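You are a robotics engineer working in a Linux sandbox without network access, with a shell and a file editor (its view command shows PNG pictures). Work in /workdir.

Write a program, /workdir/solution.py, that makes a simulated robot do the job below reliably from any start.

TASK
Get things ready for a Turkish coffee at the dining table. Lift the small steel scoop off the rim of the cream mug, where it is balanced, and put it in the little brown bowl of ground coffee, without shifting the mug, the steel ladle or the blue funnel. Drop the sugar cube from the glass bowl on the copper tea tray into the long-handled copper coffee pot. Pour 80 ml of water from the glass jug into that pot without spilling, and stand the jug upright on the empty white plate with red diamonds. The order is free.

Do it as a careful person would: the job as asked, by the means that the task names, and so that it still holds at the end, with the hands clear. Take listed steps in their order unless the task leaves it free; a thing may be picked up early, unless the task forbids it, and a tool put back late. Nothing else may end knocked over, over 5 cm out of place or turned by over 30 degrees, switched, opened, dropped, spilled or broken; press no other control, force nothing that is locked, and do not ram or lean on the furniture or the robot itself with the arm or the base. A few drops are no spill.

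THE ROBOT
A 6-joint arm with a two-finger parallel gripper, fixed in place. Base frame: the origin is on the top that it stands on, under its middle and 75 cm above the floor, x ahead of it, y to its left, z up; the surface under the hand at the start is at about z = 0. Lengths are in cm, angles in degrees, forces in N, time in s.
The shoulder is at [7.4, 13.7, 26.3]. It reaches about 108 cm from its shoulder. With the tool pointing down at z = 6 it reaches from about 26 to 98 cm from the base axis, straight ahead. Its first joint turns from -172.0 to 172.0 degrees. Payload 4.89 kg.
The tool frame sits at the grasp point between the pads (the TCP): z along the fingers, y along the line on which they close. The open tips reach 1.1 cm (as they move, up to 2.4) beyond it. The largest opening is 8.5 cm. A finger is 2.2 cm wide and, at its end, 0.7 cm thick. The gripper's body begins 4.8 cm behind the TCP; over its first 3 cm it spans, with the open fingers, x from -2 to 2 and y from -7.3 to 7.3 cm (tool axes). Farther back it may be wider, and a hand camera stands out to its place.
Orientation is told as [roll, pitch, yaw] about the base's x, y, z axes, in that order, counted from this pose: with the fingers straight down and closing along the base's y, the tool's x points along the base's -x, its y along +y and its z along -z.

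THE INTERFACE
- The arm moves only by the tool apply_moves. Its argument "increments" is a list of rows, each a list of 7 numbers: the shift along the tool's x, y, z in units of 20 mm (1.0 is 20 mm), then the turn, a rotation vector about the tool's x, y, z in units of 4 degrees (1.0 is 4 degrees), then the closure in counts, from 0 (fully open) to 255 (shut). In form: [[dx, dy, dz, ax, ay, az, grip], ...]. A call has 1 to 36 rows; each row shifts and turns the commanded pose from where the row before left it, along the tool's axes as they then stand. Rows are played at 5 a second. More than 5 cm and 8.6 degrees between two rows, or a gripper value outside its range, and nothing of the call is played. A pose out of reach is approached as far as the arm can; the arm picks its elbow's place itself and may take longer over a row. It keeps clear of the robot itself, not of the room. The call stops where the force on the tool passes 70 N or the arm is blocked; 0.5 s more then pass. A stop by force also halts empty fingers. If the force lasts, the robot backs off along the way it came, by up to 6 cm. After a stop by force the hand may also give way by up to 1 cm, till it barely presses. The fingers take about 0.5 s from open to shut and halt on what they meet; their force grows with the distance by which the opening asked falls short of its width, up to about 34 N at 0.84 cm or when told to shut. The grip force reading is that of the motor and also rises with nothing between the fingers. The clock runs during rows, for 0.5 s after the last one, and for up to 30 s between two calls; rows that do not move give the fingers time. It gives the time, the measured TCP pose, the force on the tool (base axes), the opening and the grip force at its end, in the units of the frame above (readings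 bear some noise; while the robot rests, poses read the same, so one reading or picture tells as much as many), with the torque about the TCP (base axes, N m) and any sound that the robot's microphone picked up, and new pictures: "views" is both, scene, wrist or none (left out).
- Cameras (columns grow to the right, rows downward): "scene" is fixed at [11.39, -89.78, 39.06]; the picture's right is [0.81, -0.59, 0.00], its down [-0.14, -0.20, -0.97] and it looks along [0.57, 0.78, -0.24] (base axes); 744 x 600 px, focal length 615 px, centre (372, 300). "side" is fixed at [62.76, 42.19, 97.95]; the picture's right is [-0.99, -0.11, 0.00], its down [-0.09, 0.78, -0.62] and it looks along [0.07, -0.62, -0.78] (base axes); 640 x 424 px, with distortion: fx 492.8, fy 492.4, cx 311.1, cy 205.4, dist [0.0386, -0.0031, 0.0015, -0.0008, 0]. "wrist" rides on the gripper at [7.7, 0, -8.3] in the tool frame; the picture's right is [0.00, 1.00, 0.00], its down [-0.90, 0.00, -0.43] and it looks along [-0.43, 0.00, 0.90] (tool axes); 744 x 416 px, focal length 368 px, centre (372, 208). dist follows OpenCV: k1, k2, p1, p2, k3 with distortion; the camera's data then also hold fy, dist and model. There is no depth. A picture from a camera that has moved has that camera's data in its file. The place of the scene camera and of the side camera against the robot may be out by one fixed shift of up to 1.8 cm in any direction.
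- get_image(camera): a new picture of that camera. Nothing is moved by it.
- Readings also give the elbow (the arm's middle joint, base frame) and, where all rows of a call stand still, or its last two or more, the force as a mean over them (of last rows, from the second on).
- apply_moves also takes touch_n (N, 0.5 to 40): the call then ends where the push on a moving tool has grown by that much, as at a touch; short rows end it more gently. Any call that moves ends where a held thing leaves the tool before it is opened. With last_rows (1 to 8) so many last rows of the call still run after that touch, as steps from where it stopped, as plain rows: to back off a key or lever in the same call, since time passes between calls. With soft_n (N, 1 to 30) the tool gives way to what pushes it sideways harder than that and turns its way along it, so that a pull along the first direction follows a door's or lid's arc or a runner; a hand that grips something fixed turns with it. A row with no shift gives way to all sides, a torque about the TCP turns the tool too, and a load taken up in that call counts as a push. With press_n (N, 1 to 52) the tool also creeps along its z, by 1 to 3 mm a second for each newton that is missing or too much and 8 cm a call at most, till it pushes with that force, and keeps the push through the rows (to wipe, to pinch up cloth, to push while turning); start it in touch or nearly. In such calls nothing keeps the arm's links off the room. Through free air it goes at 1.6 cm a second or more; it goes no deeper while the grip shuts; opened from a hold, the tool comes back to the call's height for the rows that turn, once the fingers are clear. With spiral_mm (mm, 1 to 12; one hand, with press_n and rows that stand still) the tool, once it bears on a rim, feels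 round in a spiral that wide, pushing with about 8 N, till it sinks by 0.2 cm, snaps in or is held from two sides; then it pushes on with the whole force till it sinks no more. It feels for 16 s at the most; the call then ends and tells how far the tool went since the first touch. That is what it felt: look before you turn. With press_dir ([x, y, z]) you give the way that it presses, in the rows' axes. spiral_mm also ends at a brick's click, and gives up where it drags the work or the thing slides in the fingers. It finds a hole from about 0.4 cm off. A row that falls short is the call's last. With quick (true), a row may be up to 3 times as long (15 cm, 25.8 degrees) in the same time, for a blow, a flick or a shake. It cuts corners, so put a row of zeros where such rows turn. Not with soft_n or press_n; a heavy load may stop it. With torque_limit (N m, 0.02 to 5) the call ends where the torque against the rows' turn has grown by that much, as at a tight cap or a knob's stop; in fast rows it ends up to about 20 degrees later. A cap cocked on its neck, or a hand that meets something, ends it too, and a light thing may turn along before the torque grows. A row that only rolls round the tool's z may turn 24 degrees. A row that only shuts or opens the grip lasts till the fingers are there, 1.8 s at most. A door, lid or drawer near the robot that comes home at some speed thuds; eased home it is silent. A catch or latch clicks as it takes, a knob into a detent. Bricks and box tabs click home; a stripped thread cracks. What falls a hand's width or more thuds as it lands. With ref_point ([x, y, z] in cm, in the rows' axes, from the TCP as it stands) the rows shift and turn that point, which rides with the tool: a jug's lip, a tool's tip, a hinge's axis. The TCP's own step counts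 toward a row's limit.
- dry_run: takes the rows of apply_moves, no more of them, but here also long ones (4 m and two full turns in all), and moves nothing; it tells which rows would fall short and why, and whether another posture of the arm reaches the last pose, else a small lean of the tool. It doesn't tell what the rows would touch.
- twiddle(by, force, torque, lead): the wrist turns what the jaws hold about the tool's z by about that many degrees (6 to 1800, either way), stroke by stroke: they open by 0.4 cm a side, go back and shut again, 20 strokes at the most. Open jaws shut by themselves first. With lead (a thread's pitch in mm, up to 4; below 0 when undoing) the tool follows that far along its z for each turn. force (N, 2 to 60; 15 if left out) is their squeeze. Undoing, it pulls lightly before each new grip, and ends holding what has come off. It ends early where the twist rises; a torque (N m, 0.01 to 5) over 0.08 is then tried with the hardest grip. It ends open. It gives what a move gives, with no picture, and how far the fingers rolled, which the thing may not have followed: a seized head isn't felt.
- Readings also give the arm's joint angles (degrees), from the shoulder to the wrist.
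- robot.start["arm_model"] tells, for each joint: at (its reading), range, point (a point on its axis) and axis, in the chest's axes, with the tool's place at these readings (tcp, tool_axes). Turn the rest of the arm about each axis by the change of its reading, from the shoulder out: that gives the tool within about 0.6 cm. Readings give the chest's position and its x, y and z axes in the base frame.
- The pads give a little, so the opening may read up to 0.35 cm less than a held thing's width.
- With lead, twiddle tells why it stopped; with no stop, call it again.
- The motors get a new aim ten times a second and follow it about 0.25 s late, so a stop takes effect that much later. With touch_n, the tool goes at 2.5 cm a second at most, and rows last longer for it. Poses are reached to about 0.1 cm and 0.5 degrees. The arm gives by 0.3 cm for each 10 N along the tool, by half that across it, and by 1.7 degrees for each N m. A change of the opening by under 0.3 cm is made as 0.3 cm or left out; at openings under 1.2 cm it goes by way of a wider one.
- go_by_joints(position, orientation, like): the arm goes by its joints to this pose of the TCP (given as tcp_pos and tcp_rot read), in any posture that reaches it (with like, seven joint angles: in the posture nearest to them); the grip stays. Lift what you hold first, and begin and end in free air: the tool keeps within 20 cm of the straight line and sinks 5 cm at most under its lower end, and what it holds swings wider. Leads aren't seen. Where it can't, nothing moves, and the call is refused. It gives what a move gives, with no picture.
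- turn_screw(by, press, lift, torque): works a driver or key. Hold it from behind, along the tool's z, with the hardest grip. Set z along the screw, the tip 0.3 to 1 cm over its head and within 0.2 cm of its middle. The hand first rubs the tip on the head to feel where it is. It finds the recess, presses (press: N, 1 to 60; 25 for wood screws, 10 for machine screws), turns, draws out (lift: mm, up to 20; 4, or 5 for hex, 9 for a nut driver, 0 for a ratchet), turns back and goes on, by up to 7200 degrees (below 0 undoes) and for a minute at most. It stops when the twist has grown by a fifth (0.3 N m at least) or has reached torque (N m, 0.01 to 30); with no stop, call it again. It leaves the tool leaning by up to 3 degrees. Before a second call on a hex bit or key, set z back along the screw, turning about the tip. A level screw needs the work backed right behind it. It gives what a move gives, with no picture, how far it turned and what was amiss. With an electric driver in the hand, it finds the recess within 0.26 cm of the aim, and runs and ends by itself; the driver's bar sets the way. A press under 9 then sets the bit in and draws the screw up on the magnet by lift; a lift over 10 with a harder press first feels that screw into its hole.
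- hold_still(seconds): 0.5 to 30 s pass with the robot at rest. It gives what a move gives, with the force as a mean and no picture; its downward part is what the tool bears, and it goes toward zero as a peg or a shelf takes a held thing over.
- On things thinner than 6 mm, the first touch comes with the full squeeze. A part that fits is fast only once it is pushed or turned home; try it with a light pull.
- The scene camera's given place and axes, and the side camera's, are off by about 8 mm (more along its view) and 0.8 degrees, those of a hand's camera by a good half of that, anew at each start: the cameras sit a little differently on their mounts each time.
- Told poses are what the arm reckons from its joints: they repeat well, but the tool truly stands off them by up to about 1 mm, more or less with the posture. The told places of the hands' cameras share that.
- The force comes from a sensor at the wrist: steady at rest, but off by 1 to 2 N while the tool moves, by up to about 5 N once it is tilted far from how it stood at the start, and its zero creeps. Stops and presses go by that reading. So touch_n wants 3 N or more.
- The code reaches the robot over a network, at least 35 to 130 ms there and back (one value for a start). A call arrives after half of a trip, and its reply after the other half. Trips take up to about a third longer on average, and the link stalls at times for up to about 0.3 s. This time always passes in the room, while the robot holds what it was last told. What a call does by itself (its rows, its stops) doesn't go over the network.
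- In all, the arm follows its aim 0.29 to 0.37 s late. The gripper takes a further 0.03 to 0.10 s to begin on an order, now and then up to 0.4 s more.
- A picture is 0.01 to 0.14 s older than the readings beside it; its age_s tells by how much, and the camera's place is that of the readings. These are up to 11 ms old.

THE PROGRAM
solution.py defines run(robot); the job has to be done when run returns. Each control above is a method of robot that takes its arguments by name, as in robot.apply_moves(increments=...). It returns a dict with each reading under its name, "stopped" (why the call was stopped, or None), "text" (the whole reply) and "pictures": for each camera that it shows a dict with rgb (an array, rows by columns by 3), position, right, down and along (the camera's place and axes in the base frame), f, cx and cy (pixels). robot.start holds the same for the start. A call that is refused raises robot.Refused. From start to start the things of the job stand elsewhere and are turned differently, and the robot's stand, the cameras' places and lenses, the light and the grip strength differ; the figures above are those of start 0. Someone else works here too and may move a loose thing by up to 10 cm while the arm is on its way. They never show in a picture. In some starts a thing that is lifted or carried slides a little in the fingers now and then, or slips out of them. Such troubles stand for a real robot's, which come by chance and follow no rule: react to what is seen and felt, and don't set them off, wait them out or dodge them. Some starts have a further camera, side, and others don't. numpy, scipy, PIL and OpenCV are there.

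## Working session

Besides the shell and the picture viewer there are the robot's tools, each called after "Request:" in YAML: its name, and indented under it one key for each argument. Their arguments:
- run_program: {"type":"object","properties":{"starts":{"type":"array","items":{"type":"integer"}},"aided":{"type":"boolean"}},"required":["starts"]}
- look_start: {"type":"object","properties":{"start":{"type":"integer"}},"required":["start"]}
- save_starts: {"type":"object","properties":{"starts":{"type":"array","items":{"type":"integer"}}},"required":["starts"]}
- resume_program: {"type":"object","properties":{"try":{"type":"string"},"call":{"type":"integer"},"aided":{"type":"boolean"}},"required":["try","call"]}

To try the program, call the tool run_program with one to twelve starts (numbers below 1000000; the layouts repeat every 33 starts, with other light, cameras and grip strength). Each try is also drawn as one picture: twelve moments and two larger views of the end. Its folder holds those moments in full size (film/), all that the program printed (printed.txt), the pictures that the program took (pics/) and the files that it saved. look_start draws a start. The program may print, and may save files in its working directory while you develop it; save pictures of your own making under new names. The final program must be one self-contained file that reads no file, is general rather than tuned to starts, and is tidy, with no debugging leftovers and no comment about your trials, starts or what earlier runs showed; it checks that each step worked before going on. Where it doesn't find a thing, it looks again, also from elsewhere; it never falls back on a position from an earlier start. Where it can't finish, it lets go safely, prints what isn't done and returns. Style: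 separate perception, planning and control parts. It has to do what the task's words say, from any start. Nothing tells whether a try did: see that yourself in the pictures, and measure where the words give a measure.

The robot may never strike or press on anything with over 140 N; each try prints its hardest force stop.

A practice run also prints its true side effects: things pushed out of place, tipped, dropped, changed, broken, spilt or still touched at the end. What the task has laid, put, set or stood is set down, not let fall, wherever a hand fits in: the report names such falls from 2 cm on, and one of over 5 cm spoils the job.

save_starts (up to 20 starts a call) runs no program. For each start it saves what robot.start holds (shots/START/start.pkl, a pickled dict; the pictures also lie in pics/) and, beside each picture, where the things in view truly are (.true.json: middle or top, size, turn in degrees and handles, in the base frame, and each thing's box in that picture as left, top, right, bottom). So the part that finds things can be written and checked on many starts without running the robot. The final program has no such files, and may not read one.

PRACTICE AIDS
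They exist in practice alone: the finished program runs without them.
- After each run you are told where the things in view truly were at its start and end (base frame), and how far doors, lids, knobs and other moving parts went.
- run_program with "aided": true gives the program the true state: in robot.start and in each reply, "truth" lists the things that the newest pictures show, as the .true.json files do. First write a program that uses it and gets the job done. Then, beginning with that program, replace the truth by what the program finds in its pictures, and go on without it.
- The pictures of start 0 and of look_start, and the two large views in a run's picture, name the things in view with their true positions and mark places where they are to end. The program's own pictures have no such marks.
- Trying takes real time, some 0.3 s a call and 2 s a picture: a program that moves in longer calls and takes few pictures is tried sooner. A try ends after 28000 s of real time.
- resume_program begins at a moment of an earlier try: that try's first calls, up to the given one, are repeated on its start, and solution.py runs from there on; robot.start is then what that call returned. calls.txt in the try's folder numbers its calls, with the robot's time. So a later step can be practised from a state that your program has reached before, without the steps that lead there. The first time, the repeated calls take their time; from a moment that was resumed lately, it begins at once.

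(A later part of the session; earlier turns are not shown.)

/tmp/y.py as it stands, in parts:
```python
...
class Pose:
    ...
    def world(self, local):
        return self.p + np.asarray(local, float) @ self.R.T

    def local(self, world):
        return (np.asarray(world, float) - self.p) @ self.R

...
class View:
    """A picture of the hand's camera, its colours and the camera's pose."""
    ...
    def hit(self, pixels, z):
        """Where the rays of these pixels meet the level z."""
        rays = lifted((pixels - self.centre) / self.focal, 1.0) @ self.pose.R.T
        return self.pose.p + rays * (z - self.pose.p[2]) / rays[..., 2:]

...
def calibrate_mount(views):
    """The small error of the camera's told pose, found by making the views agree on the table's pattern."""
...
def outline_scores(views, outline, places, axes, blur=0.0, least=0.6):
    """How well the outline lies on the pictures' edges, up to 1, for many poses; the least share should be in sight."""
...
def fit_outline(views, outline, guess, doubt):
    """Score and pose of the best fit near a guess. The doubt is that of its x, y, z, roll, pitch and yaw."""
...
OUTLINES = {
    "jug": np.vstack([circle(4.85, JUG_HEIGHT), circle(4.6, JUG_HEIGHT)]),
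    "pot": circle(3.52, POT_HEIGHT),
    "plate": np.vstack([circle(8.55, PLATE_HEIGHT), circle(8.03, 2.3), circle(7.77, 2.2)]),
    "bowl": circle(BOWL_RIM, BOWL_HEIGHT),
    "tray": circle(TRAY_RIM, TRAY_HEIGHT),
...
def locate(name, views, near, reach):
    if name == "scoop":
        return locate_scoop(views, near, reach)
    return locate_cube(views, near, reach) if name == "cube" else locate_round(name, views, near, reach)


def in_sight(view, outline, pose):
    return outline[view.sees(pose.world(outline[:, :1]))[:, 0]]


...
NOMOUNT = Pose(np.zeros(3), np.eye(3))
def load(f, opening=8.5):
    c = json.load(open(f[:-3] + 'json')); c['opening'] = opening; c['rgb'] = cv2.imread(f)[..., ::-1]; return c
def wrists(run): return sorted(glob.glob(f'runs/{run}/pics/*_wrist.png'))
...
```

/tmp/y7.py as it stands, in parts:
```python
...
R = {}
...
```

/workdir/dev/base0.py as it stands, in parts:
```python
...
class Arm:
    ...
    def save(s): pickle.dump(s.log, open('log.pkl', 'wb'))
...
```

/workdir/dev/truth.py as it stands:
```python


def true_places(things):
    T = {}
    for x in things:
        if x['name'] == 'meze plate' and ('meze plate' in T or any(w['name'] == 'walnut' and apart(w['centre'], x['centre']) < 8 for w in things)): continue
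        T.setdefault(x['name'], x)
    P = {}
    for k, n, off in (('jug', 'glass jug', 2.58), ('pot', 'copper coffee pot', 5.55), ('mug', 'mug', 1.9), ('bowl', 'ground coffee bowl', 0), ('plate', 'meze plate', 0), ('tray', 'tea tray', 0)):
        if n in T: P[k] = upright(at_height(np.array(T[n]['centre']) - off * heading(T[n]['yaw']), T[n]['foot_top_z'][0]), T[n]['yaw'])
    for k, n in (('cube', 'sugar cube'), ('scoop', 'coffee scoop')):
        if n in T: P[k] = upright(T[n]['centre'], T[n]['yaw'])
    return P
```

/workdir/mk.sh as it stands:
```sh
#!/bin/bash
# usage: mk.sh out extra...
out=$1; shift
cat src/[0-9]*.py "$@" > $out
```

View /workdir/v/a.png

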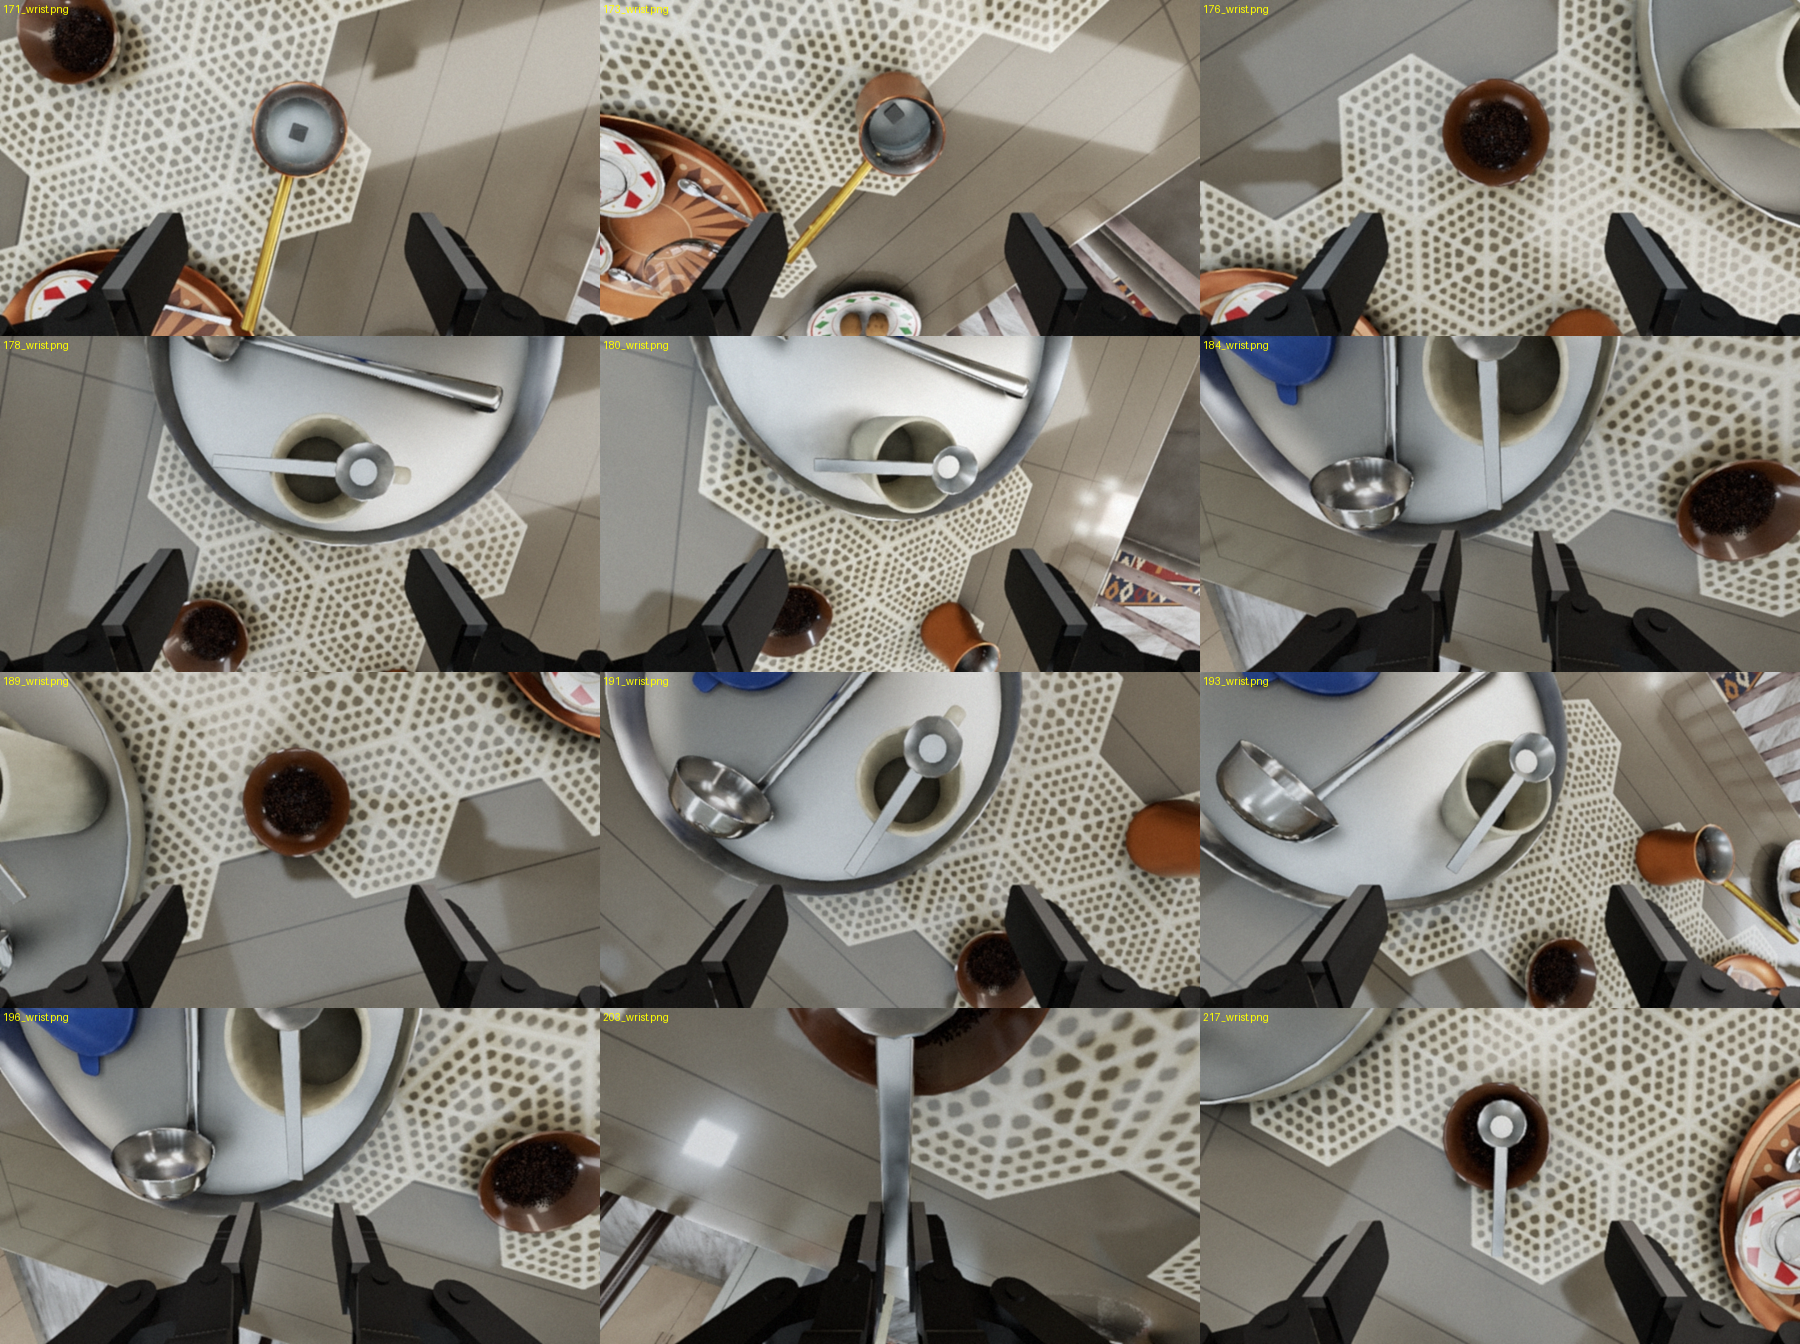

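```bash
cd /workdir; cat dev/load.py dev/logs.py; cat src/32_outline.py; sed -n 1,200p src/20_view.py
```

```text
import glob, json, pickle, sys, time, os
NOMOUNT = Pose(np.zeros(3), np.eye(3))
def load(f, opening=8.5):
    c = json.load(open(f[:-3] + 'json')); c['opening'] = opening; c['rgb'] = cv2.imread(f)[..., ::-1]; return c
def wrists(run): return sorted(glob.glob(f'runs/{run}/pics/*_wrist.png'))
def layout(n):
    n %= 33
    things = sum([json.load(open(f))['things'] for f in sorted(glob.glob(f'shots/{n}/pics/*.true.json'))], [])
    things = [t for t in things if not (t['name'] == 'meze plate' and any(w['name'] == 'walnut' and apart(w['centre'], t['centre']) < 8 for w in things))]
    return true_places(things)
def show(m): return np.r_[m.p, Rotation.from_matrix(m.R).as_rotvec(degrees=True)].round(2)

def note(*a): print(*a)
def note_miss(*a): pass
def before_pulse(*a): pass

def entries(run):
    L = pickle.load(open(f'runs/{run}/log.pkl', 'rb')); W = wrists(run)
    for k, e in enumerate(L):
        e['file'] = W[k + 1] if k + 1 < len(W) else None; e['n'] = k + 1; e['run'] = run
        r = e['reading']; e['tool'] = Pose(np.array(r['tcp_pos'], float), Rotation.from_euler("xyz", r['tcp_rot'], degrees=True).as_matrix() @ TOOL_DOWN)
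        e['P'] = {k: Pose(*v) for k, v in e['places'].items()}
    return L
def view_of(e): return View(load(e['file'], e['opening']), Pose(*e['mount']))
def draw(im, view, outline, pose, colour=(0, 255, 0), k=1):
    for u, v in view.pixels(pose.world(outline[:, 0])):
        if abs(u) < 3000 and abs(v) < 3000: cv2.circle(im, (int(round((u + .5) * k - .5)), int(round((v + .5) * k - .5))), 1, colour, -1)
def sheet(ims, cols, out='v/a.png', labels=None):
    sys.path.insert(0, '.'); from mont import mont; mont(ims, cols, out, 1.0, labels)


def strokes(corners, spacing=0.4):
    """An outline: short strokes (start, end) along the line through these corners."""
    corners = np.asarray(corners, float)
    parts = []
    for a, b in zip(corners, corners[1:]):
        count = max(1, round(np.linalg.norm(b - a) / spacing))
        starts = a + (np.arange(count)[:, None] + 0.5) / count * (b - a)
        parts.append(np.stack([starts, starts + 0.02 * unit(b - a)], 1))
    return np.vstack(parts)


def circle(radius, z, x=0.0, count=48):
    angles = np.arange(count)[:, None] * 360.0 / count + [0, 0.5]
    return radius * heading(angles) + [x, 0, z]


def bar(start, end, width):
    """The two sides of a handle from one (x, z) to another."""
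    return np.vstack([strokes([(start[0], y, start[1]), (end[0], y, end[1])]) for y in (-width / 2, width / 2)])


def outline_scores(views, outline, places, axes, blur=0.0, least=0.6):
    """How well the outline lies on the pictures' edges, up to 1, for many poses; the least share should be in sight."""
    points = np.einsum("mij,nkj->mnki", axes, outline, optimize=True) + places[:, None, None]
    scores = []
    for view in views:
        at = view.pixels(points)
        stroke = (at[:, :, 1] - at[:, :, 0]) @ [1, 1j]
        edges = view.sample(blurred(view.edges, blur) if blur else view.edges, points[:, :, 0]) @ [1, 1j]
        seen = view.sees(points[:, :, 0])
        along = -(edges * np.exp(-2j * np.angle(stroke))).real * seen
        scores.append(along.sum(1) / np.maximum(seen.sum(1), least * len(outline)))
    return np.mean(scores, axis=0)


def fit_outline(views, outline, guess, doubt):
    """Score and pose of the best fit near a guess. The doubt is that of its x, y, z, roll, pitch and yaw."""
    random = np.random.default_rng(0)
    best, scatter = np.zeros((1, 6)), np.diag(np.square(doubt, dtype=float))
    for blur in (3, 3, 2, 2, 1.2, 1.2, 0.7, 0.7, 0, 0, 0):
        trials = np.vstack([best[:1], random.multivariate_normal(best.mean(0), scatter, 500)])
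        axes = guess.R @ Rotation.from_euler("xyz", trials[:, 3:], degrees=True).as_matrix()
        scores = outline_scores(views, outline, guess.world(trials[:, :3]), axes, blur)
        best = trials[np.argsort(-scores)[:30]]
        scatter = 1.2 * np.cov(best.T) + 0.15 * scatter
    k = np.argmax(scores)
    return float(scores[k]), Pose(guess.world(trials[k, :3]), axes[k])


# ======================================================================================================================
# Perception
# ======================================================================================================================

def ramp(value, low, high):
    """0 at low, 1 at high, and flat beyond."""
    return np.clip((value - low) / (high - low), 0, 1)


def blurred(image, sigma):
    return cv2.GaussianBlur(image, (0, 0), sigma)


def grid(centre, reach, step):
    """A square of level points about a centre: rows along y, columns along x."""
    ticks = np.arange(-round(reach / step), round(reach / step) + 1) * step
    return np.stack(np.meshgrid(centre[0] + ticks, centre[1] + ticks), -1)


def lifted(points, z):
    return np.concatenate([points[..., :2], np.full(points.shape[:-1] + (1,), z)], -1)


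class View:
    """A picture of the hand's camera, its colours and the camera's pose."""

    def __init__(self, picture, mount):
        axes = np.column_stack([picture[key] for key in ("right", "down", "along")])
        self.told = Pose(np.array(picture["position"], float), Rotation.from_matrix(axes).as_matrix())
        self.pose = self.told.then(mount)
        self.focal, self.centre = picture["f"], np.array([picture["cx"], picture["cy"]]) - 0.5
        self.logs = np.log(blurred(np.asarray(picture["rgb"], np.float32), 0.6) + 8)
        rows, columns = np.indices(self.logs.shape[:2])
        down, aside = (rows - self.centre[1]) / self.focal, np.abs(columns - self.centre[0]) / self.focal
        under_tip, outward = down - 0.04 - 0.01 * picture["opening"], aside + 0.05 - 0.044 * picture["opening"]
        fingers = (under_tip > 0) & (outward > 0) & (outward < 0.27 + 0.8 * under_tip)
        self.clear = (~fingers).astype(np.float32)

        slope = (cv2.Sobel(self.logs, cv2.CV_32F, 1, 0) + 1j * cv2.Sobel(self.logs, cv2.CV_32F, 0, 1)) / 8
        edges = (slope ** 2).sum(2) / (cv2.dilate((np.abs(slope) ** 2).sum(2), np.ones((3, 3))) + 0.004)
        self.edges = np.dstack([edges.real, edges.imag])

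        light = self.logs.mean(2)
        pale = np.ptp(self.logs, axis=2) < 0.35
        white = np.median(self.logs[pale & (light >= np.percentile(light[pale], 80))], axis=0)
        red, green, blue = np.moveaxis(self.logs - white, 2, 0)
        self.light, self.warmth = (red + green + blue) / 3, red - blue
        self.redness, self.yellowness = red - green, green - blue

    def pixels(self, points):
        local = self.pose.local(points)
        return local[..., :2] / np.maximum(local[..., 2:], 1e-3) * self.focal + self.centre

    def hit(self, pixels, z):
        """Where the rays of these pixels meet the level z."""
        rays = lifted((pixels - self.centre) / self.focal, 1.0) @ self.pose.R.T
        return self.pose.p + rays * (z - self.pose.p[2]) / rays[..., 2:]

    def sample(self, image, points):
        """The image's values at a two-dimensional array of points; 0 outside of the picture."""
        at = np.clip(self.pixels(points), -9, 9999).astype(np.float32)
        return cv2.remap(np.asarray(image, np.float32), at, None, cv2.INTER_LINEAR)

    def sees(self, points):
        return self.sample(self.clear, points) > 0.99

    def through(self, clear):
        """The same view with another part of it counted as clear."""
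        other = copy(self)
        other.clear = clear
        return other


def table_matches(views, step=0.15, half=18, search=20):
    """Pairs of pixels (view, pixel, other view, pixel) that show the same patch of the table."""
    points = lifted(grid(np.mean([view.hit(view.centre, 0) for view in views], axis=0), 60, step), 0.0)
    maps = []
    for view in views:
        top = view.sample(view.light, points)
        seen = cv2.erode(view.sees(points).astype(np.uint8), np.ones((2 * half + 8,) * 2), borderValue=0)
        maps.append((blurred(top, 1.0) - blurred(top, 6.0), seen))
    matches = []
    for i, (first, seen) in enumerate(maps):
        for j, (second, also_seen) in enumerate(maps[:i]):
            for row, column in np.argwhere((seen & also_seen)[::24, ::24]) * 24:
                patch, window = (cv2.getRectSubPix(image, (2 * size + 1,) * 2, (float(column), float(row)))
                                 for image, size in ((first, half), (second, half + search)))
                if patch.std() < 0.04:
                    continue
                likeness = cv2.matchTemplate(window, patch, cv2.TM_CCOEFF_NORMED)
                if likeness[1:-1, 1:-1].max() >= max(0.75, likeness.max()):
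                    shift = np.r_[(summit(likeness) - search) * step, 0]
                    matches.append([i, *views[i].pixels(points[row, column]),
                                    j, *views[j].pixels(points[row, column] + shift)])
    return np.array(matches).reshape(-1, 6)


def summit(scores):
    """Column and row of the highest score, between the samples."""
    row, column = np.unravel_index(np.argmax(scores), scores.shape)
    return np.array([crest(scores[row], column), crest(scores[:, column], row)])


def crest(values, index):
    if not 0 < index < len(values) - 1:
        return float(index)
    before, at, after = values[index - 1:index + 2]
    return index + 0.5 * (before - after) / min(before - 2 * at + after, -1e-12)


def calibrate_mount(views):
    """The small error of the camera's told pose, found by making the views agree on the table's pattern."""
    def remount(x):
        mount = Pose(x[:3], Rotation.from_rotvec(x[3:], degrees=True).as_matrix())
        for view in views:
            view.pose = view.told.then(mount)
        return mount

    def misfit(x):
        remount(x)
        spots = np.zeros((2, len(matches), 3))
        for side, half in enumerate((matches[:, :3], matches[:, 3:])):
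            for k, view in enumerate(views):
                spots[side, half[:, 0] == k] = view.hit(half[half[:, 0] == k, 1:], 0.05)
        gaps = (spots[0] - spots[1])[:, :2].ravel() / noise
        return np.r_[np.sign(gaps) * np.sqrt(np.log1p(gaps ** 2)), x / 0.6]

    error = np.zeros(6)
    for noises in ((0.4, 0.12), (0.04,)):
        matches = table_matches(views)
        for noise in noises:
            error = least_squares(misfit, error, bounds=(-2.5, 2.5), x_scale=0.1).x
    return remount(error)
```

```bash
cd /workdir; cat > /tmp/x.py <<'EOF'
from multiprocessing import Pool
def scores(view, pose):
    outline = in_sight(view, OUTLINES['scoop'], pose)
    score, found = fit_outline([view], outline, pose, [0.2, 0.2, 0, 0, 0, 1.5])
    ends = np.array_split(outline[np.argsort(outline[:, 0, 0])], 3)
    return round(len(outline)/len(OUTLINES['scoop']),2), round(score,2), [round(float(outline_scores([view], e, found.p[None], found.R[None])[0]),2) for e in ends], pose.local(found.p).round(2)
def one(run):
    W = wrists(run); out = []
    mount = calibrate_mount([View(load(f), NOMOUNT) for f in W[1:9]])
    for k in ([-7, -3] if '308' in run else [-3]):
        vs = [View(load(f), mount) for f in W[k-2:k]]
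        near = vs[0].hit(vs[0].centre + [0, -35], 10)
        pose = locate('scoop', vs, near, 3)
        if pose is None: out.append(None); continue
        v = View(load(W[k], 3.0), mount)
        out.append(scores(v, pose))
        out.append(('shifted', [scores(v, Pose(pose.world([d,0,0]), pose.R))[1:3] for d in (-3, -1.5, 1.5, 3)]))
    return run, out
if __name__ == '__main__':
    runs = [os.path.basename(r) for r in sorted(glob.glob('runs/025_*') + glob.glob('runs/029_*'))]
    with Pool(4) as p:
        for r, o in p.imap(one, runs): print(r, *o)
EOF
./mk.sh /tmp/y.py dev/truth.py dev/load.py dev/logs.py /tmp/x.py && nproc && time python3 /tmp/y.py
```

```text
2
025_start200 (0.82, 0.61, [0.59, 0.68, 0.57], array([-0.02,  0.02,  0.  ])) ('shifted', [(0.53, [0.59, 0.63, 0.37]), (0.44, [0.34, 0.65, 0.32]), (0.42, [0.06, 0.72, 0.43]), (0.22, [0.16, 0.36, 0.13])])
025_start201 (0.8, 0.64, [0.66, 0.69, 0.58], array([-0.06, -0.02, -0.  ])) ('shifted', [(0.57, [0.64, 0.71, 0.36]), (0.43, [0.38, 0.6, 0.29]), (0.41, [0.03, 0.69, 0.42]), (0.27, [0.08, 0.54, 0.19])])
025_start202 (0.79, 0.52, [0.53, 0.62, 0.42], array([-0.05,  0.08,  0.  ])) ('shifted', [(0.52, [0.53, 0.68, 0.32]), (0.6, [0.66, 0.59, 0.54]), (0.43, [0.11, 0.68, 0.45]), (0.23, [0.09, 0.48, 0.12])])
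025_start203 (0.82, 0.59, [0.58, 0.75, 0.45], array([-0.04, -0.04,  0.  ])) ('shifted', [(0.51, [0.42, 0.77, 0.35]), (0.49, [0.33, 0.73, 0.39]), (0.41, [0.08, 0.7, 0.37]), (0.26, [0.15, 0.55, 0.1])])
025_start204 (0.79, 0.57, [0.66, 0.64, 0.4], array([-0.05, -0.02,  0.  ])) ('shifted', [(0.49, [0.58, 0.67, 0.21]), (0.57, [0.74, 0.57, 0.38]), (0.5, [0.53, 0.72, 0.27]), (0.22, [0.1, 0.46, 0.12])])
025_start205 (0.79, 0.65, [0.68, 0.7, 0.57], array([-0.03,  0.07, -0.  ])) ('shifted', [(0.55, [0.61, 0.72, 0.3]), (0.64, [0.73, 0.63, 0.54]), (0.42, [0.14, 0.68, 0.42]), (0.24, [0.14, 0.43, 0.16])])
025_start206 (0.8, 0.61, [0.62, 0.66, 0.54], array([-0.06,  0.07,  0.  ])) ('shifted', [(0.56, [0.59, 0.68, 0.4]), (0.45, [0.41, 0.7, 0.25]), (0.42, [0.01, 0.73, 0.44]), (0.19, [0.1, 0.43, 0.03])])
025_start207 (0.82, 0.54, [0.63, 0.68, 0.32], array([-0.05, -0.02,  0.  ])) ('shifted', [(0.58, [0.68, 0.68, 0.39]), (0.5, [0.4, 0.71, 0.4]), (0.41, [0.06, 0.69, 0.4]), (0.25, [0.13, 0.49, 0.14])])
025_start208 (0.78, 0.59, [0.61, 0.68, 0.5], array([-0.07,  0.13, -0.  ])) ('shifted', [(0.61, [0.72, 0.7, 0.4]), (0.64, [0.72, 0.63, 0.57]), (0.44, [0.12, 0.68, 0.45]), (0.24, [0.1, 0.52, 0.12])])
025_start221 (0.82, 0.65, [0.58, 0.66, 0.73], array([ 0.04, -0.05, -0.  ])) ('shifted', [(0.51, [0.47, 0.65, 0.41]), (0.47, [0.28, 0.65, 0.48]), (0.65, [0.56, 0.66, 0.71]), (0.32, [0.18, 0.55, 0.22])])
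025_start225 (0.84, 0.5, [0.55, 0.6, 0.37], array([-0.11, -0.04,  0.  ])) ('shifted', [(0.49, [0.37, 0.67, 0.44]), (0.41, [0.29, 0.65, 0.29]), (0.34, [0.22, 0.51, 0.28]), (0.28, [0.14, 0.47, 0.22])])
025_start227 (0.82, 0.54, [0.6, 0.69, 0.34], array([ 0.05, -0.04,  0.  ])) ('shifted', [(0.55, [0.61, 0.71, 0.34]), (0.46, [0.26, 0.74, 0.39]), (0.41, [0.11, 0.67, 0.37]), (0.31, [0.07, 0.51, 0.37])])
029_start308 (0.74, 0.51, [0.63, 0.63, 0.26], array([-0.02, -0.12, -0.  ])) ('shifted', [(0.57, [0.63, 0.71, 0.36]), (0.58, [0.66, 0.69, 0.38]), (0.4, [0.16, 0.72, 0.28]), (0.31, [0.1, 0.56, 0.21])]) (0.74, 0.54, [0.64, 0.65, 0.33], array([-0.05, -0.05,  0.  ])) ('shifted', [(0.57, [0.68, 0.7, 0.32]), (0.57, [0.71, 0.65, 0.37]), (0.37, [0.16, 0.65, 0.25]), (0.3, [0.05, 0.59, 0.18])])
029_start309 (0.79, 0.53, [0.57, 0.62, 0.41], array([-0.05,  0.04,  0.  ])) ('shifted', [(0.47, [0.51, 0.7, 0.18]), (0.5, [0.48, 0.65, 0.35]), (0.41, [0.14, 0.68, 0.37]), (0.23, [0.12, 0.5, 0.08])])
029_start310 (0.79, 0.52, [0.6, 0.65, 0.3], array([-0.15,  0.12,  0.  ])) ('shifted', [(0.55, [0.59, 0.71, 0.35]), (0.53, [0.4, 0.75, 0.42]), (0.45, [0.12, 0.72, 0.44]), (0.21, [0.08, 0.46, 0.1])])
029_start311 (0.79, 0.55, [0.55, 0.61, 0.49], array([-0.03,  0.02, -0.  ])) ('shifted', [(0.53, [0.61, 0.63, 0.35]), (0.48, [0.38, 0.68, 0.38]), (0.42, [0.07, 0.68, 0.45]), (0.32, [0.14, 0.51, 0.33])])
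029_start312 (0.82, 0.65, [0.61, 0.72, 0.61], array([ 0.02,  0.06, -0.  ])) ('shifted', [(0.56, [0.56, 0.71, 0.4]), (0.51, [0.35, 0.73, 0.44]), (0.4, [0.02, 0.66, 0.44]), (0.18, [0.07, 0.38, 0.1])])
029_start313 (0.79, 0.67, [0.64, 0.65, 0.72], array([0.01, 0.03, 0.  ])) ('shifted', [(0.6, [0.75, 0.69, 0.33]), (0.69, [0.72, 0.59, 0.76]), (0.49, [0.17, 0.72, 0.5]), (0.25, [0.12, 0.49, 0.15])])
029_start314 (0.77, 0.54, [0.58, 0.59, 0.43], array([-0.06, -0.04, -0.  ])) ('shifted', [(0.61, [0.82, 0.69, 0.32]), (0.66, [0.79, 0.65, 0.55]), (0.4, [0.18, 0.61, 0.37]), (0.23, [0.07, 0.44, 0.15])])
029_start315 (0.8, 0.5, [0.56, 0.56, 0.36], array([-0.05,  0.01, -0.  ])) ('shifted', [(0.53, [0.59, 0.64, 0.34]), (0.62, [0.66, 0.66, 0.56]), (0.41, [0.03, 0.69, 0.42]), (0.25, [0.09, 0.46, 0.19])])
029_start316 (0.82, 0.59, [0.6, 0.66, 0.53], array([-0.1 ,  0.14, -0.  ])) ('shifted', [(0.54, [0.61, 0.64, 0.37]), (0.5, [0.43, 0.67, 0.4]), (0.38, [0.07, 0.64, 0.35]), (0.22, [0.11, 0.47, 0.1])])
029_start317 (0.82, 0.54, [0.51, 0.58, 0.53], array([-0.15,  0.04,  0.  ])) ('shifted', [(0.51, [0.56, 0.59, 0.37]), (0.41, [0.24, 0.59, 0.39]), (0.43, [0.11, 0.62, 0.48]), (0.27, [0.09, 0.54, 0.18])])
029_start318 (0.78, 0.57, [0.6, 0.65, 0.47], array([-0.05,  0.04, -0.  ])) ('shifted', [(0.54, [0.64, 0.67, 0.29]), (0.59, [0.61, 0.62, 0.53]), (0.43, [0.12, 0.68, 0.41]), (0.2, [0.14, 0.41, 0.06])])
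029_start319 (0.77, 0.53, [0.52, 0.6, 0.48], array([-0.12,  0.05, -0.  ])) ('shifted', [(0.49, [0.51, 0.7, 0.25]), (0.65, [0.69, 0.67, 0.59]), (0.44, [0.12, 0.7, 0.46]), (0.27, [0.11, 0.51, 0.18])])
real	2m34.465s
user	4m39.237s
sys	0m10.213s
```

```bash
cd /workdir; python3 - <<'EOF'
import glob,re,collections,numpy as np
D=collections.defaultdict(list)
for f in sorted(glob.glob('runs/02[348]_*/notes.txt')):
    for l in open(f):
        w=l.split()
        if len(w)>3 and w[1]=='confirm': D['confirm '+w[2]+(' NONE' if w[4]=='None' else '')].append(float(w[3]))
        elif 'scoop in bowl' in l: D['scoop in bowl '+w[4]].append(float(w[5]))
        elif len(w)>2 and w[1]=='line':
            a=[float(x) for x in re.findall(r'-?\d+\.\d*',l.split('line')[1])]
            D['line '+('jug' if a[0]>4 else 'pot')].append(a[1])
for k,v in sorted(D.items()): print(k,len(v),np.percentile(v,[0,5,25,50,100]).round(2))
EOF
python3 - <<'EOF'
import glob
from PIL import Image, ImageDraw
im=Image.new('RGB',(6*310,6*174)); n=0
for r in ('309','313'):
    ps=sorted(glob.glob(f'/workdir/runs/029_start{r}/pics/*_wrist.png'))[17:35]
    for p in ps:
        im.paste(Image.open(p).convert('RGB').resize((310,174)),(n%6*310,n//6*174))
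        ImageDraw.Draw(im).text((n%6*310+3,n//6*174+3),r+' '+p.split('/')[-1],fill=(255,255,0)); n+=1
im.save('/workdir/v/a.png')
EOF
```

```text
confirm bowl 24 [0.49 0.5  0.55 0.64 0.74]
confirm cube 24 [0.72 0.72 0.73 0.76 0.81]
confirm jug 33 [0.33 0.36 0.38 0.38 0.55]
confirm plate 24 [0.51 0.52 0.54 0.56 0.67]
confirm pot 105 [0.36 0.39 0.42 0.45 0.7 ]
confirm scoop 24 [0.5  0.51 0.54 0.56 0.65]
line jug 48 [0.1  0.13 0.15 0.18 0.28]
line pot 100 [0.1  0.11 0.13 0.15 0.21]
scoop in bowl True 24 [0.5  0.52 0.54 0.57 0.7 ]
```

View /workdir/v/a.png

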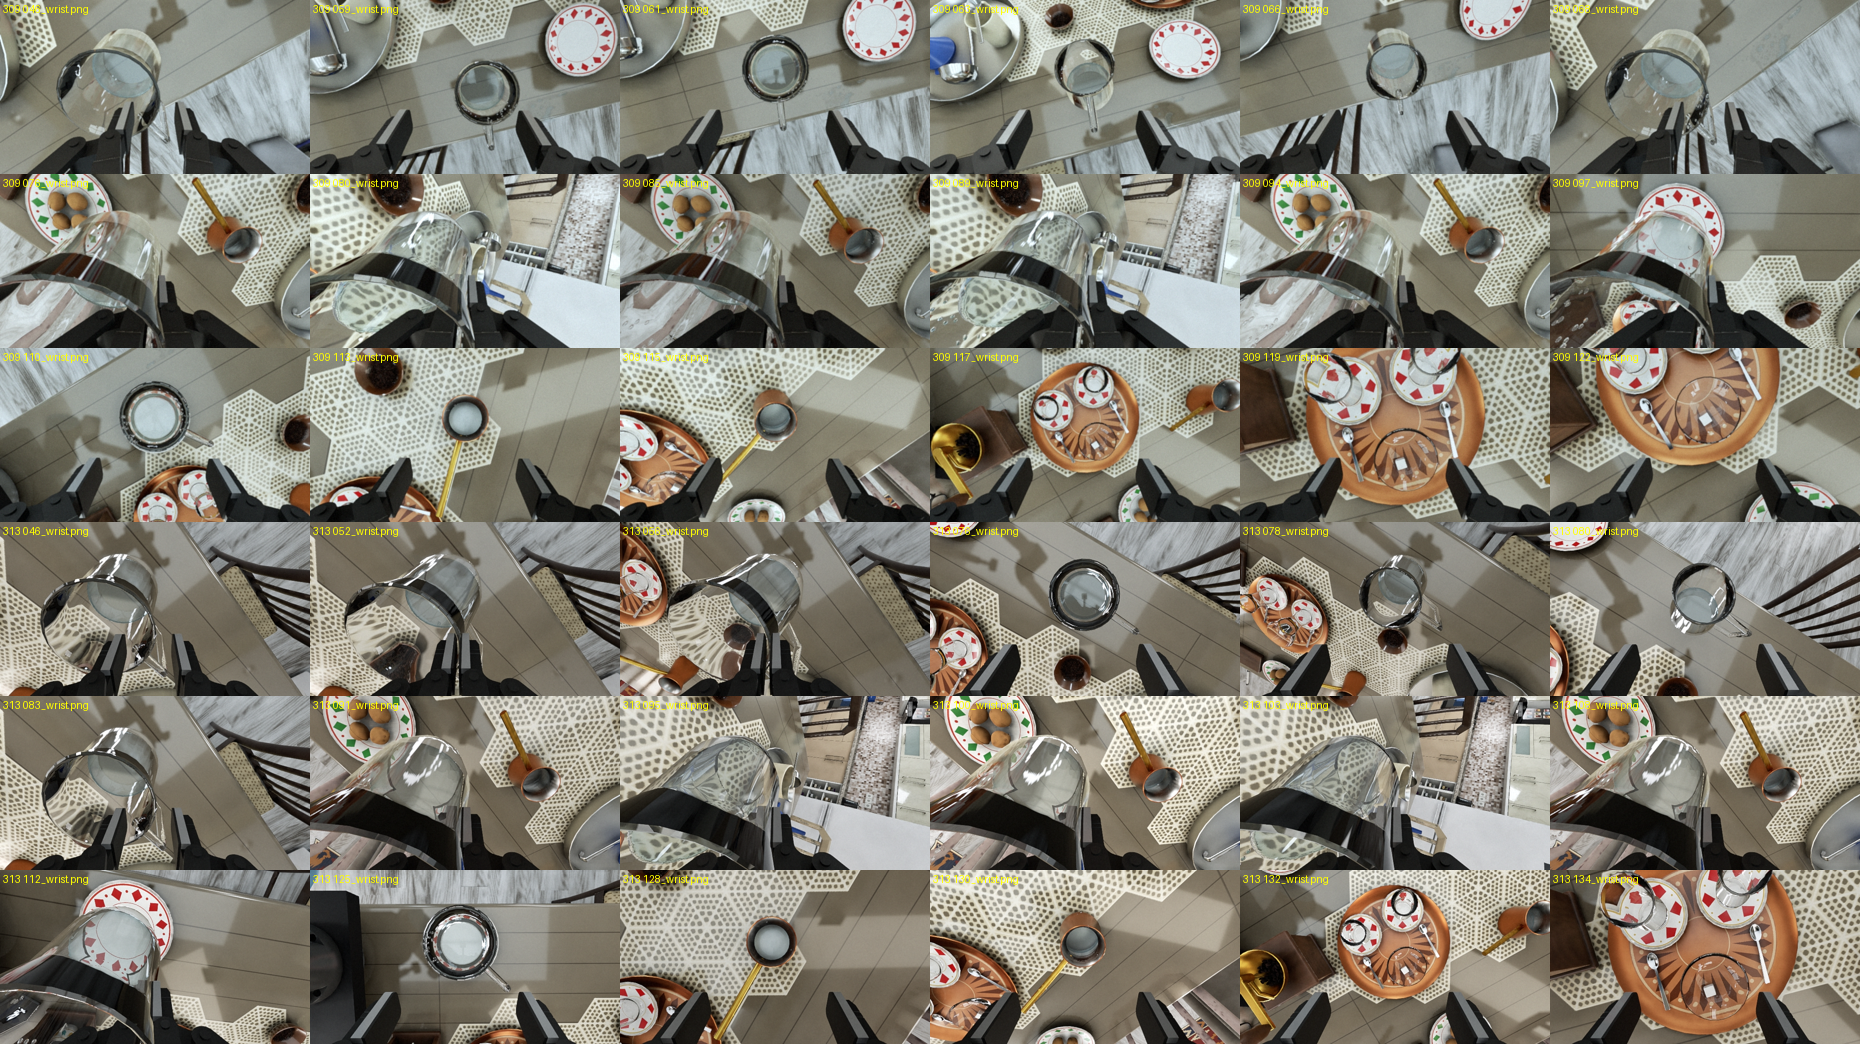

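```bash
cd /workdir; sed -n 36,56p runs/029_start309/calls.txt; python3 - <<'EOF'
import glob, json
from PIL import Image, ImageDraw
im=Image.new('RGB',(2*744,3*416)); n=0
ps=sorted(glob.glob(f'/workdir/runs/029_start309/pics/*_wrist.png'))
for p in [ps[14],ps[17],ps[18],ps[19],ps[21],ps[22]]:
    im.paste(Image.open(p).convert('RGB'),(n%2*744,n//2*416))
    print(p, json.load(open(p[:-3]+'json'))['position'])
    ImageDraw.Draw(im).text((n%2*744+3,n//2*416+3),p.split('/')[-1],fill=(255,255,0)); n+=1
im.save('/workdir/v/a.png')
EOF
```

```text
36 105.6 s apply_moves
37 107.2 s apply_moves
38 109.7 s apply_moves
39 111.7 s apply_moves
40 113.1 s apply_moves
41 114.0 s apply_moves
42 115.6 s apply_moves
43 117.7 s apply_moves
44 117.8 s get_image
45 119.4 s apply_moves
46 119.5 s get_image
47 121.8 s apply_moves
48 121.8 s get_image
49 124.7 s apply_moves
50 124.8 s get_image
51 128.9 s apply_moves
52 129.0 s get_image
53 130.1 s apply_moves
54 135.1 s apply_moves
55 136.6 s apply_moves
56 139.0 s apply_moves
/workdir/runs/029_start309/pics/038_wrist.png [81.59, -1.3, 39.03]
/workdir/runs/029_start309/pics/046_wrist.png [73.88, -4.92, 29.13]
/workdir/runs/029_start309/pics/059_wrist.png [80.73, -4.63, 39.08]
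/workdir/runs/029_start309/pics/061_wrist.png [78.52, -0.39, 38.95]
/workdir/runs/029_start309/pics/066_wrist.png [78.51, -10.45, 38.93]
/workdir/runs/029_start309/pics/068_wrist.png [70.28, -3.34, 29.18]
```

View /workdir/v/a.png

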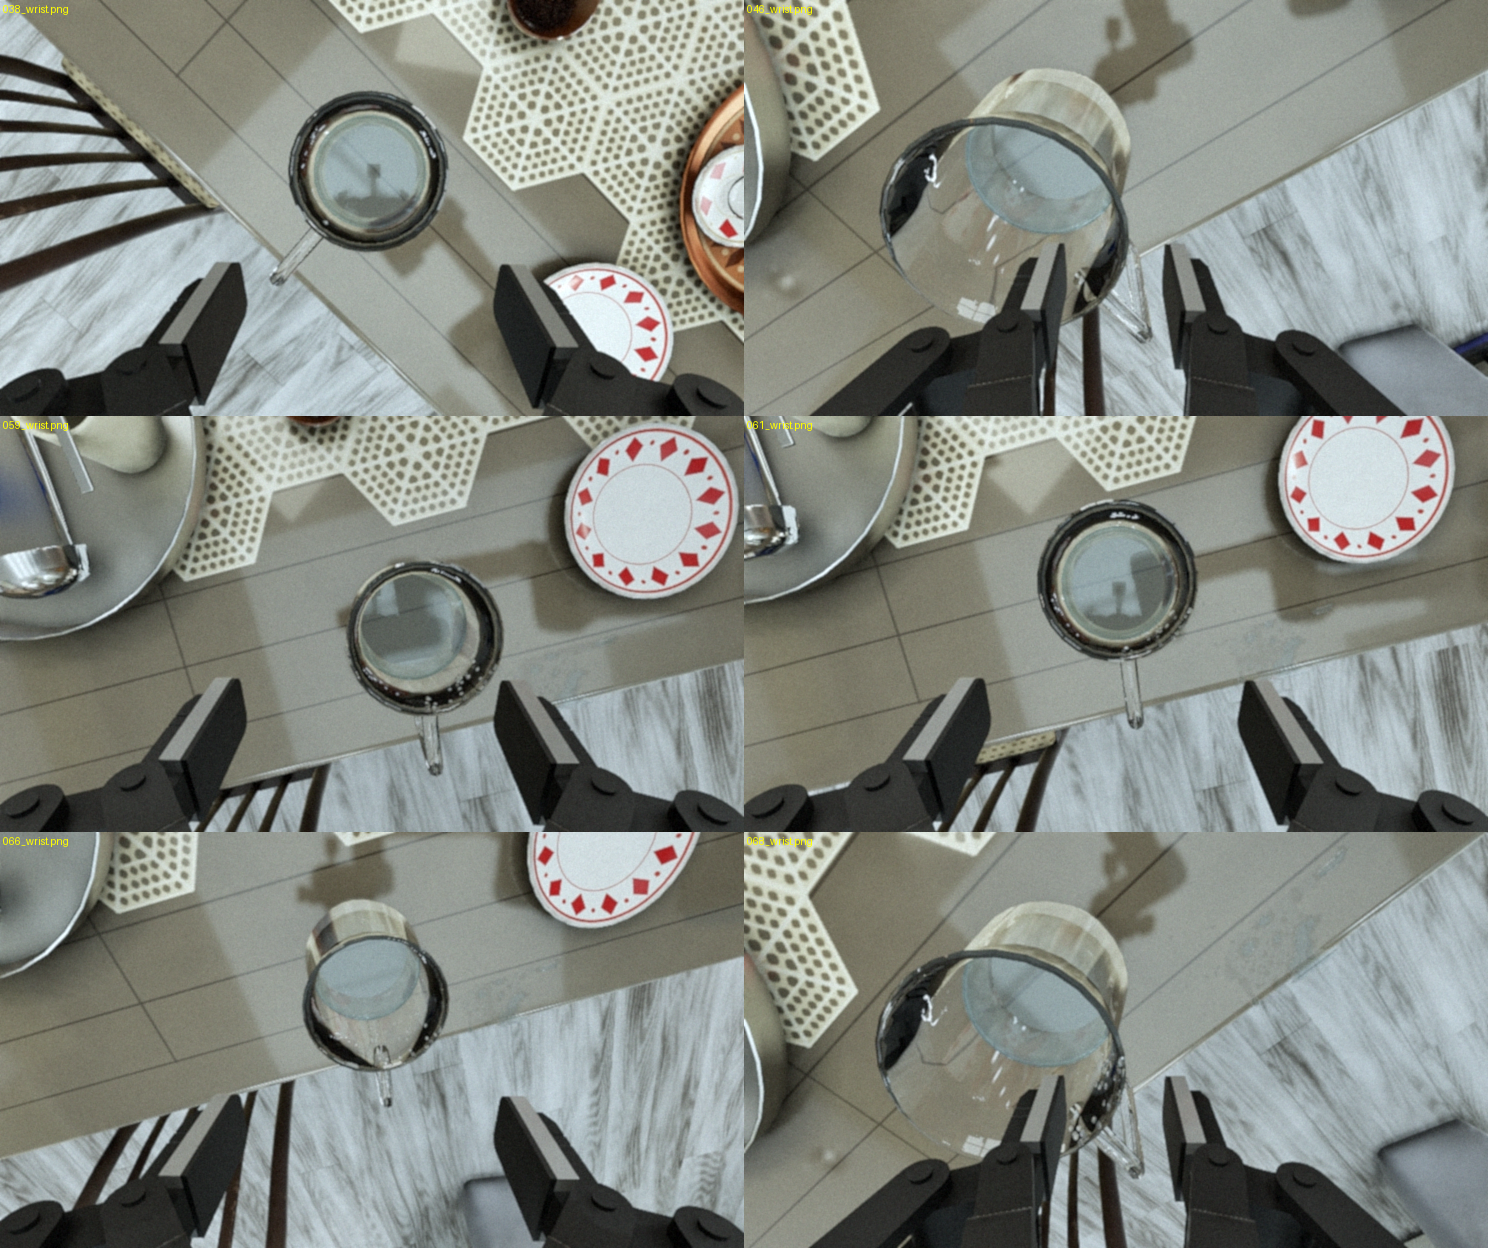

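```bash
cd /workdir; sed -n 20,46p runs/029_start309/calls.txt | tr '\n' ';'; ls runs/029_start309/film; sed -n 60,110p src/60_arm.py; grep -n "def jug_grasp" -B2 -A45 src/50_plan.py; grep -n JUG_ src/15_things.py
```

```text
20 60.2 s get_image;21 70.2 s apply_moves;22 70.3 s get_image;23 72.7 s apply_moves;24 72.8 s get_image;25 81.1 s apply_moves;26 81.2 s get_image;27 88.0 s apply_moves;28 88.1 s get_image;29 90.6 s apply_moves;30 90.7 s get_image;31 94.1 s apply_moves;32 94.2 s get_image;33 99.4 s apply_moves;34 99.5 s get_image;35 100.6 s apply_moves;36 105.6 s apply_moves;37 107.2 s apply_moves;38 109.7 s apply_moves;39 111.7 s apply_moves;40 113.1 s apply_moves;41 114.0 s apply_moves;42 115.6 s apply_moves;43 117.7 s apply_moves;44 117.8 s get_image;45 119.4 s apply_moves;46 119.5 s get_image;00_0s.png
01_16s.png
02_37s.png
03_81s.png
04_99s.png
05_118s.png
06_135s.png
07_165s.png
08_198s.png
09_233s.png
10_274s.png
11_324s.png
    def move_rows(self, poses):
        stop = self.play(poses)
        if stop:
            raise Trouble(stop)

    def move(self, way, pace):
        for poses in paced(way, pace):
            self.move_rows(poses)

    def straight(self, pose, pace=STEADY):
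        self.move(between(self.pose, pose), pace)

    def feel(self, pose, force):
        """Goes straight toward the pose till it meets this force. Tells whether it did."""
        return any(self.play(poses, touch_n=force) for poses in paced(between(self.pose, pose), FEELING))

    def lower(self, pose, doubt, force):
        """Goes down to the pose in small steps, within a doubt of its height, till the load rests with this force."""
        self.straight(pose.shifted(doubt * UP), GENTLE)
        hanging = self.lift()
        for height in np.arange(doubt - 0.25, -doubt, -0.25):
            if self.play([pose.shifted(height * UP)]) or self.reading["contact_force"][2] - hanging > force:
                return True
        return False

    def grip(self, opening):
        self.opening = opening
        self.play([self.pose] * 3)

    def lift(self):
        """The mean upward force on the tool over a short rest."""
        self.reading = self.robot.hold_still(seconds=0.5)
        return self.reading["mean force"][2]

    def picture(self):
        return dict(self.robot.get_image(camera="wrist")["pictures"]["wrist"], opening=self.width)
202-        return min(options, key=lambda o: o[0])
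203-
204:    def jug_grasp(self, to_pour):
205-        """The tool in the jug's frame and its handle's angle there, for a deep pinch on a flat of the wall.
206-
207-        The pinch is chosen so that it also serves for pouring and for standing the jug on the plate. The handle is
208-        kept on the side away from the camera, and the hand pitches only as far as the rim stays in the picture.
209-        """
210-        place, best = self.places["jug"], (np.inf, None)
211-        for pitch, side in product((0, 7, -7, 13), (1, -1)):
212-            R = turn([0, 1, 0], -1) @ turn([side, 0, 0], pitch) @ tool_axes(-UP, np.array([side, 0, 0.0]))
213-            pinch = Pose(JUG_PINCH - 0.5 * (UP + R[:, 2]), R)
214-            for extra, handle in ((0, -54 * side), (1, -90 * side), (6, -126 * side)):
215-                tool = upright(place.p, place.yaw - handle).then(pinch)
216-                cost = extra + 1.5 * abs(pitch) + self.strain([tool, tool.shifted(JUG_LIFT * UP)], ["jug"])
217-                if cost < best[0]:
218-                    cost += self.standing(pinch, handle)[0]
219-                if cost < best[0] and to_pour:
220-                    cost += self.pour_course(pinch, handle)[0]
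221-                if cost < best[0]:
222-                    best = cost, (pinch, handle)
223-        return self.cheapest([best], "the jug")
224-
225-    def cheapest(self, options, what):
226-        """The choice with the least cost of (cost, choice) pairs."""
227-        cost, choice = min(options, key=lambda option: option[0])
228-        if not np.isfinite(cost):
229-            raise Trouble(f"{what} is out of reach")
230-        return choice
231-
232-    def detour(self, like, pose):
233-        return np.abs(self.kin.joints(pose, strict=False) - like).max() / 20
234-
235-    def cube_grasp(self, like):
236-        """The tool in the cube's frame, upright and square to it if there is room, the camera away from the glasses."""
237-        cube, options = self.places["cube"], []
238-        away = bearing(cube.p - self.places["tray"].p)
239-        for yaw, askew, lean in product((0, 90, 180, 270), (0, 25, -25), (0, 15, -15, 30, -30)):
240-            R = turn(heading(yaw + askew), lean) @ tool_axes(-UP, heading(yaw + askew))
241-            pinch = Pose((1.1 * abs(R[2, 0]) - 0.7) * UP - 2.3 * R[:, 2], R)
242-            tool = cube.then(pinch)
243-            room = self.gap(moved(PARTED_FINGERS, tool), ["tray", "plate"])
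244-            cost = self.strain([tool, tool.shifted(10 * UP)], ["tray"]) + 20 * max(0, 1 - room) ** 2
245-            cost += abs(askew) / 4 + abs(lean) / 2 + abs(wrap(tool.yaw - away)) / 20
246-            options.append((cost + self.detour(like, tool), pinch))
247-        return self.cheapest(options, "the sugar cube")
248-
249-    def cube_drop(self, like):
9:JUG_PROFILE = np.array([(4.8, 0), (5.2, 2.5), (5.4, 5), (5.2, 8), (4.8, 11), (4.4, 14.5), (4.8, 17.1)])  # radius, z
10:JUG_HANDLE = np.array([(6.5, 14.4), (8.3, 14.2), (10, 14), (9.9, 11.5), (9.8, 9), (9.6, 6.6), (7.5, 5.9)])
11:JUG_RIM, JUG_HEIGHT = JUG_PROFILE[-1]
12:JUG_PINCH = np.array([4.35, 0, 12.8])
```

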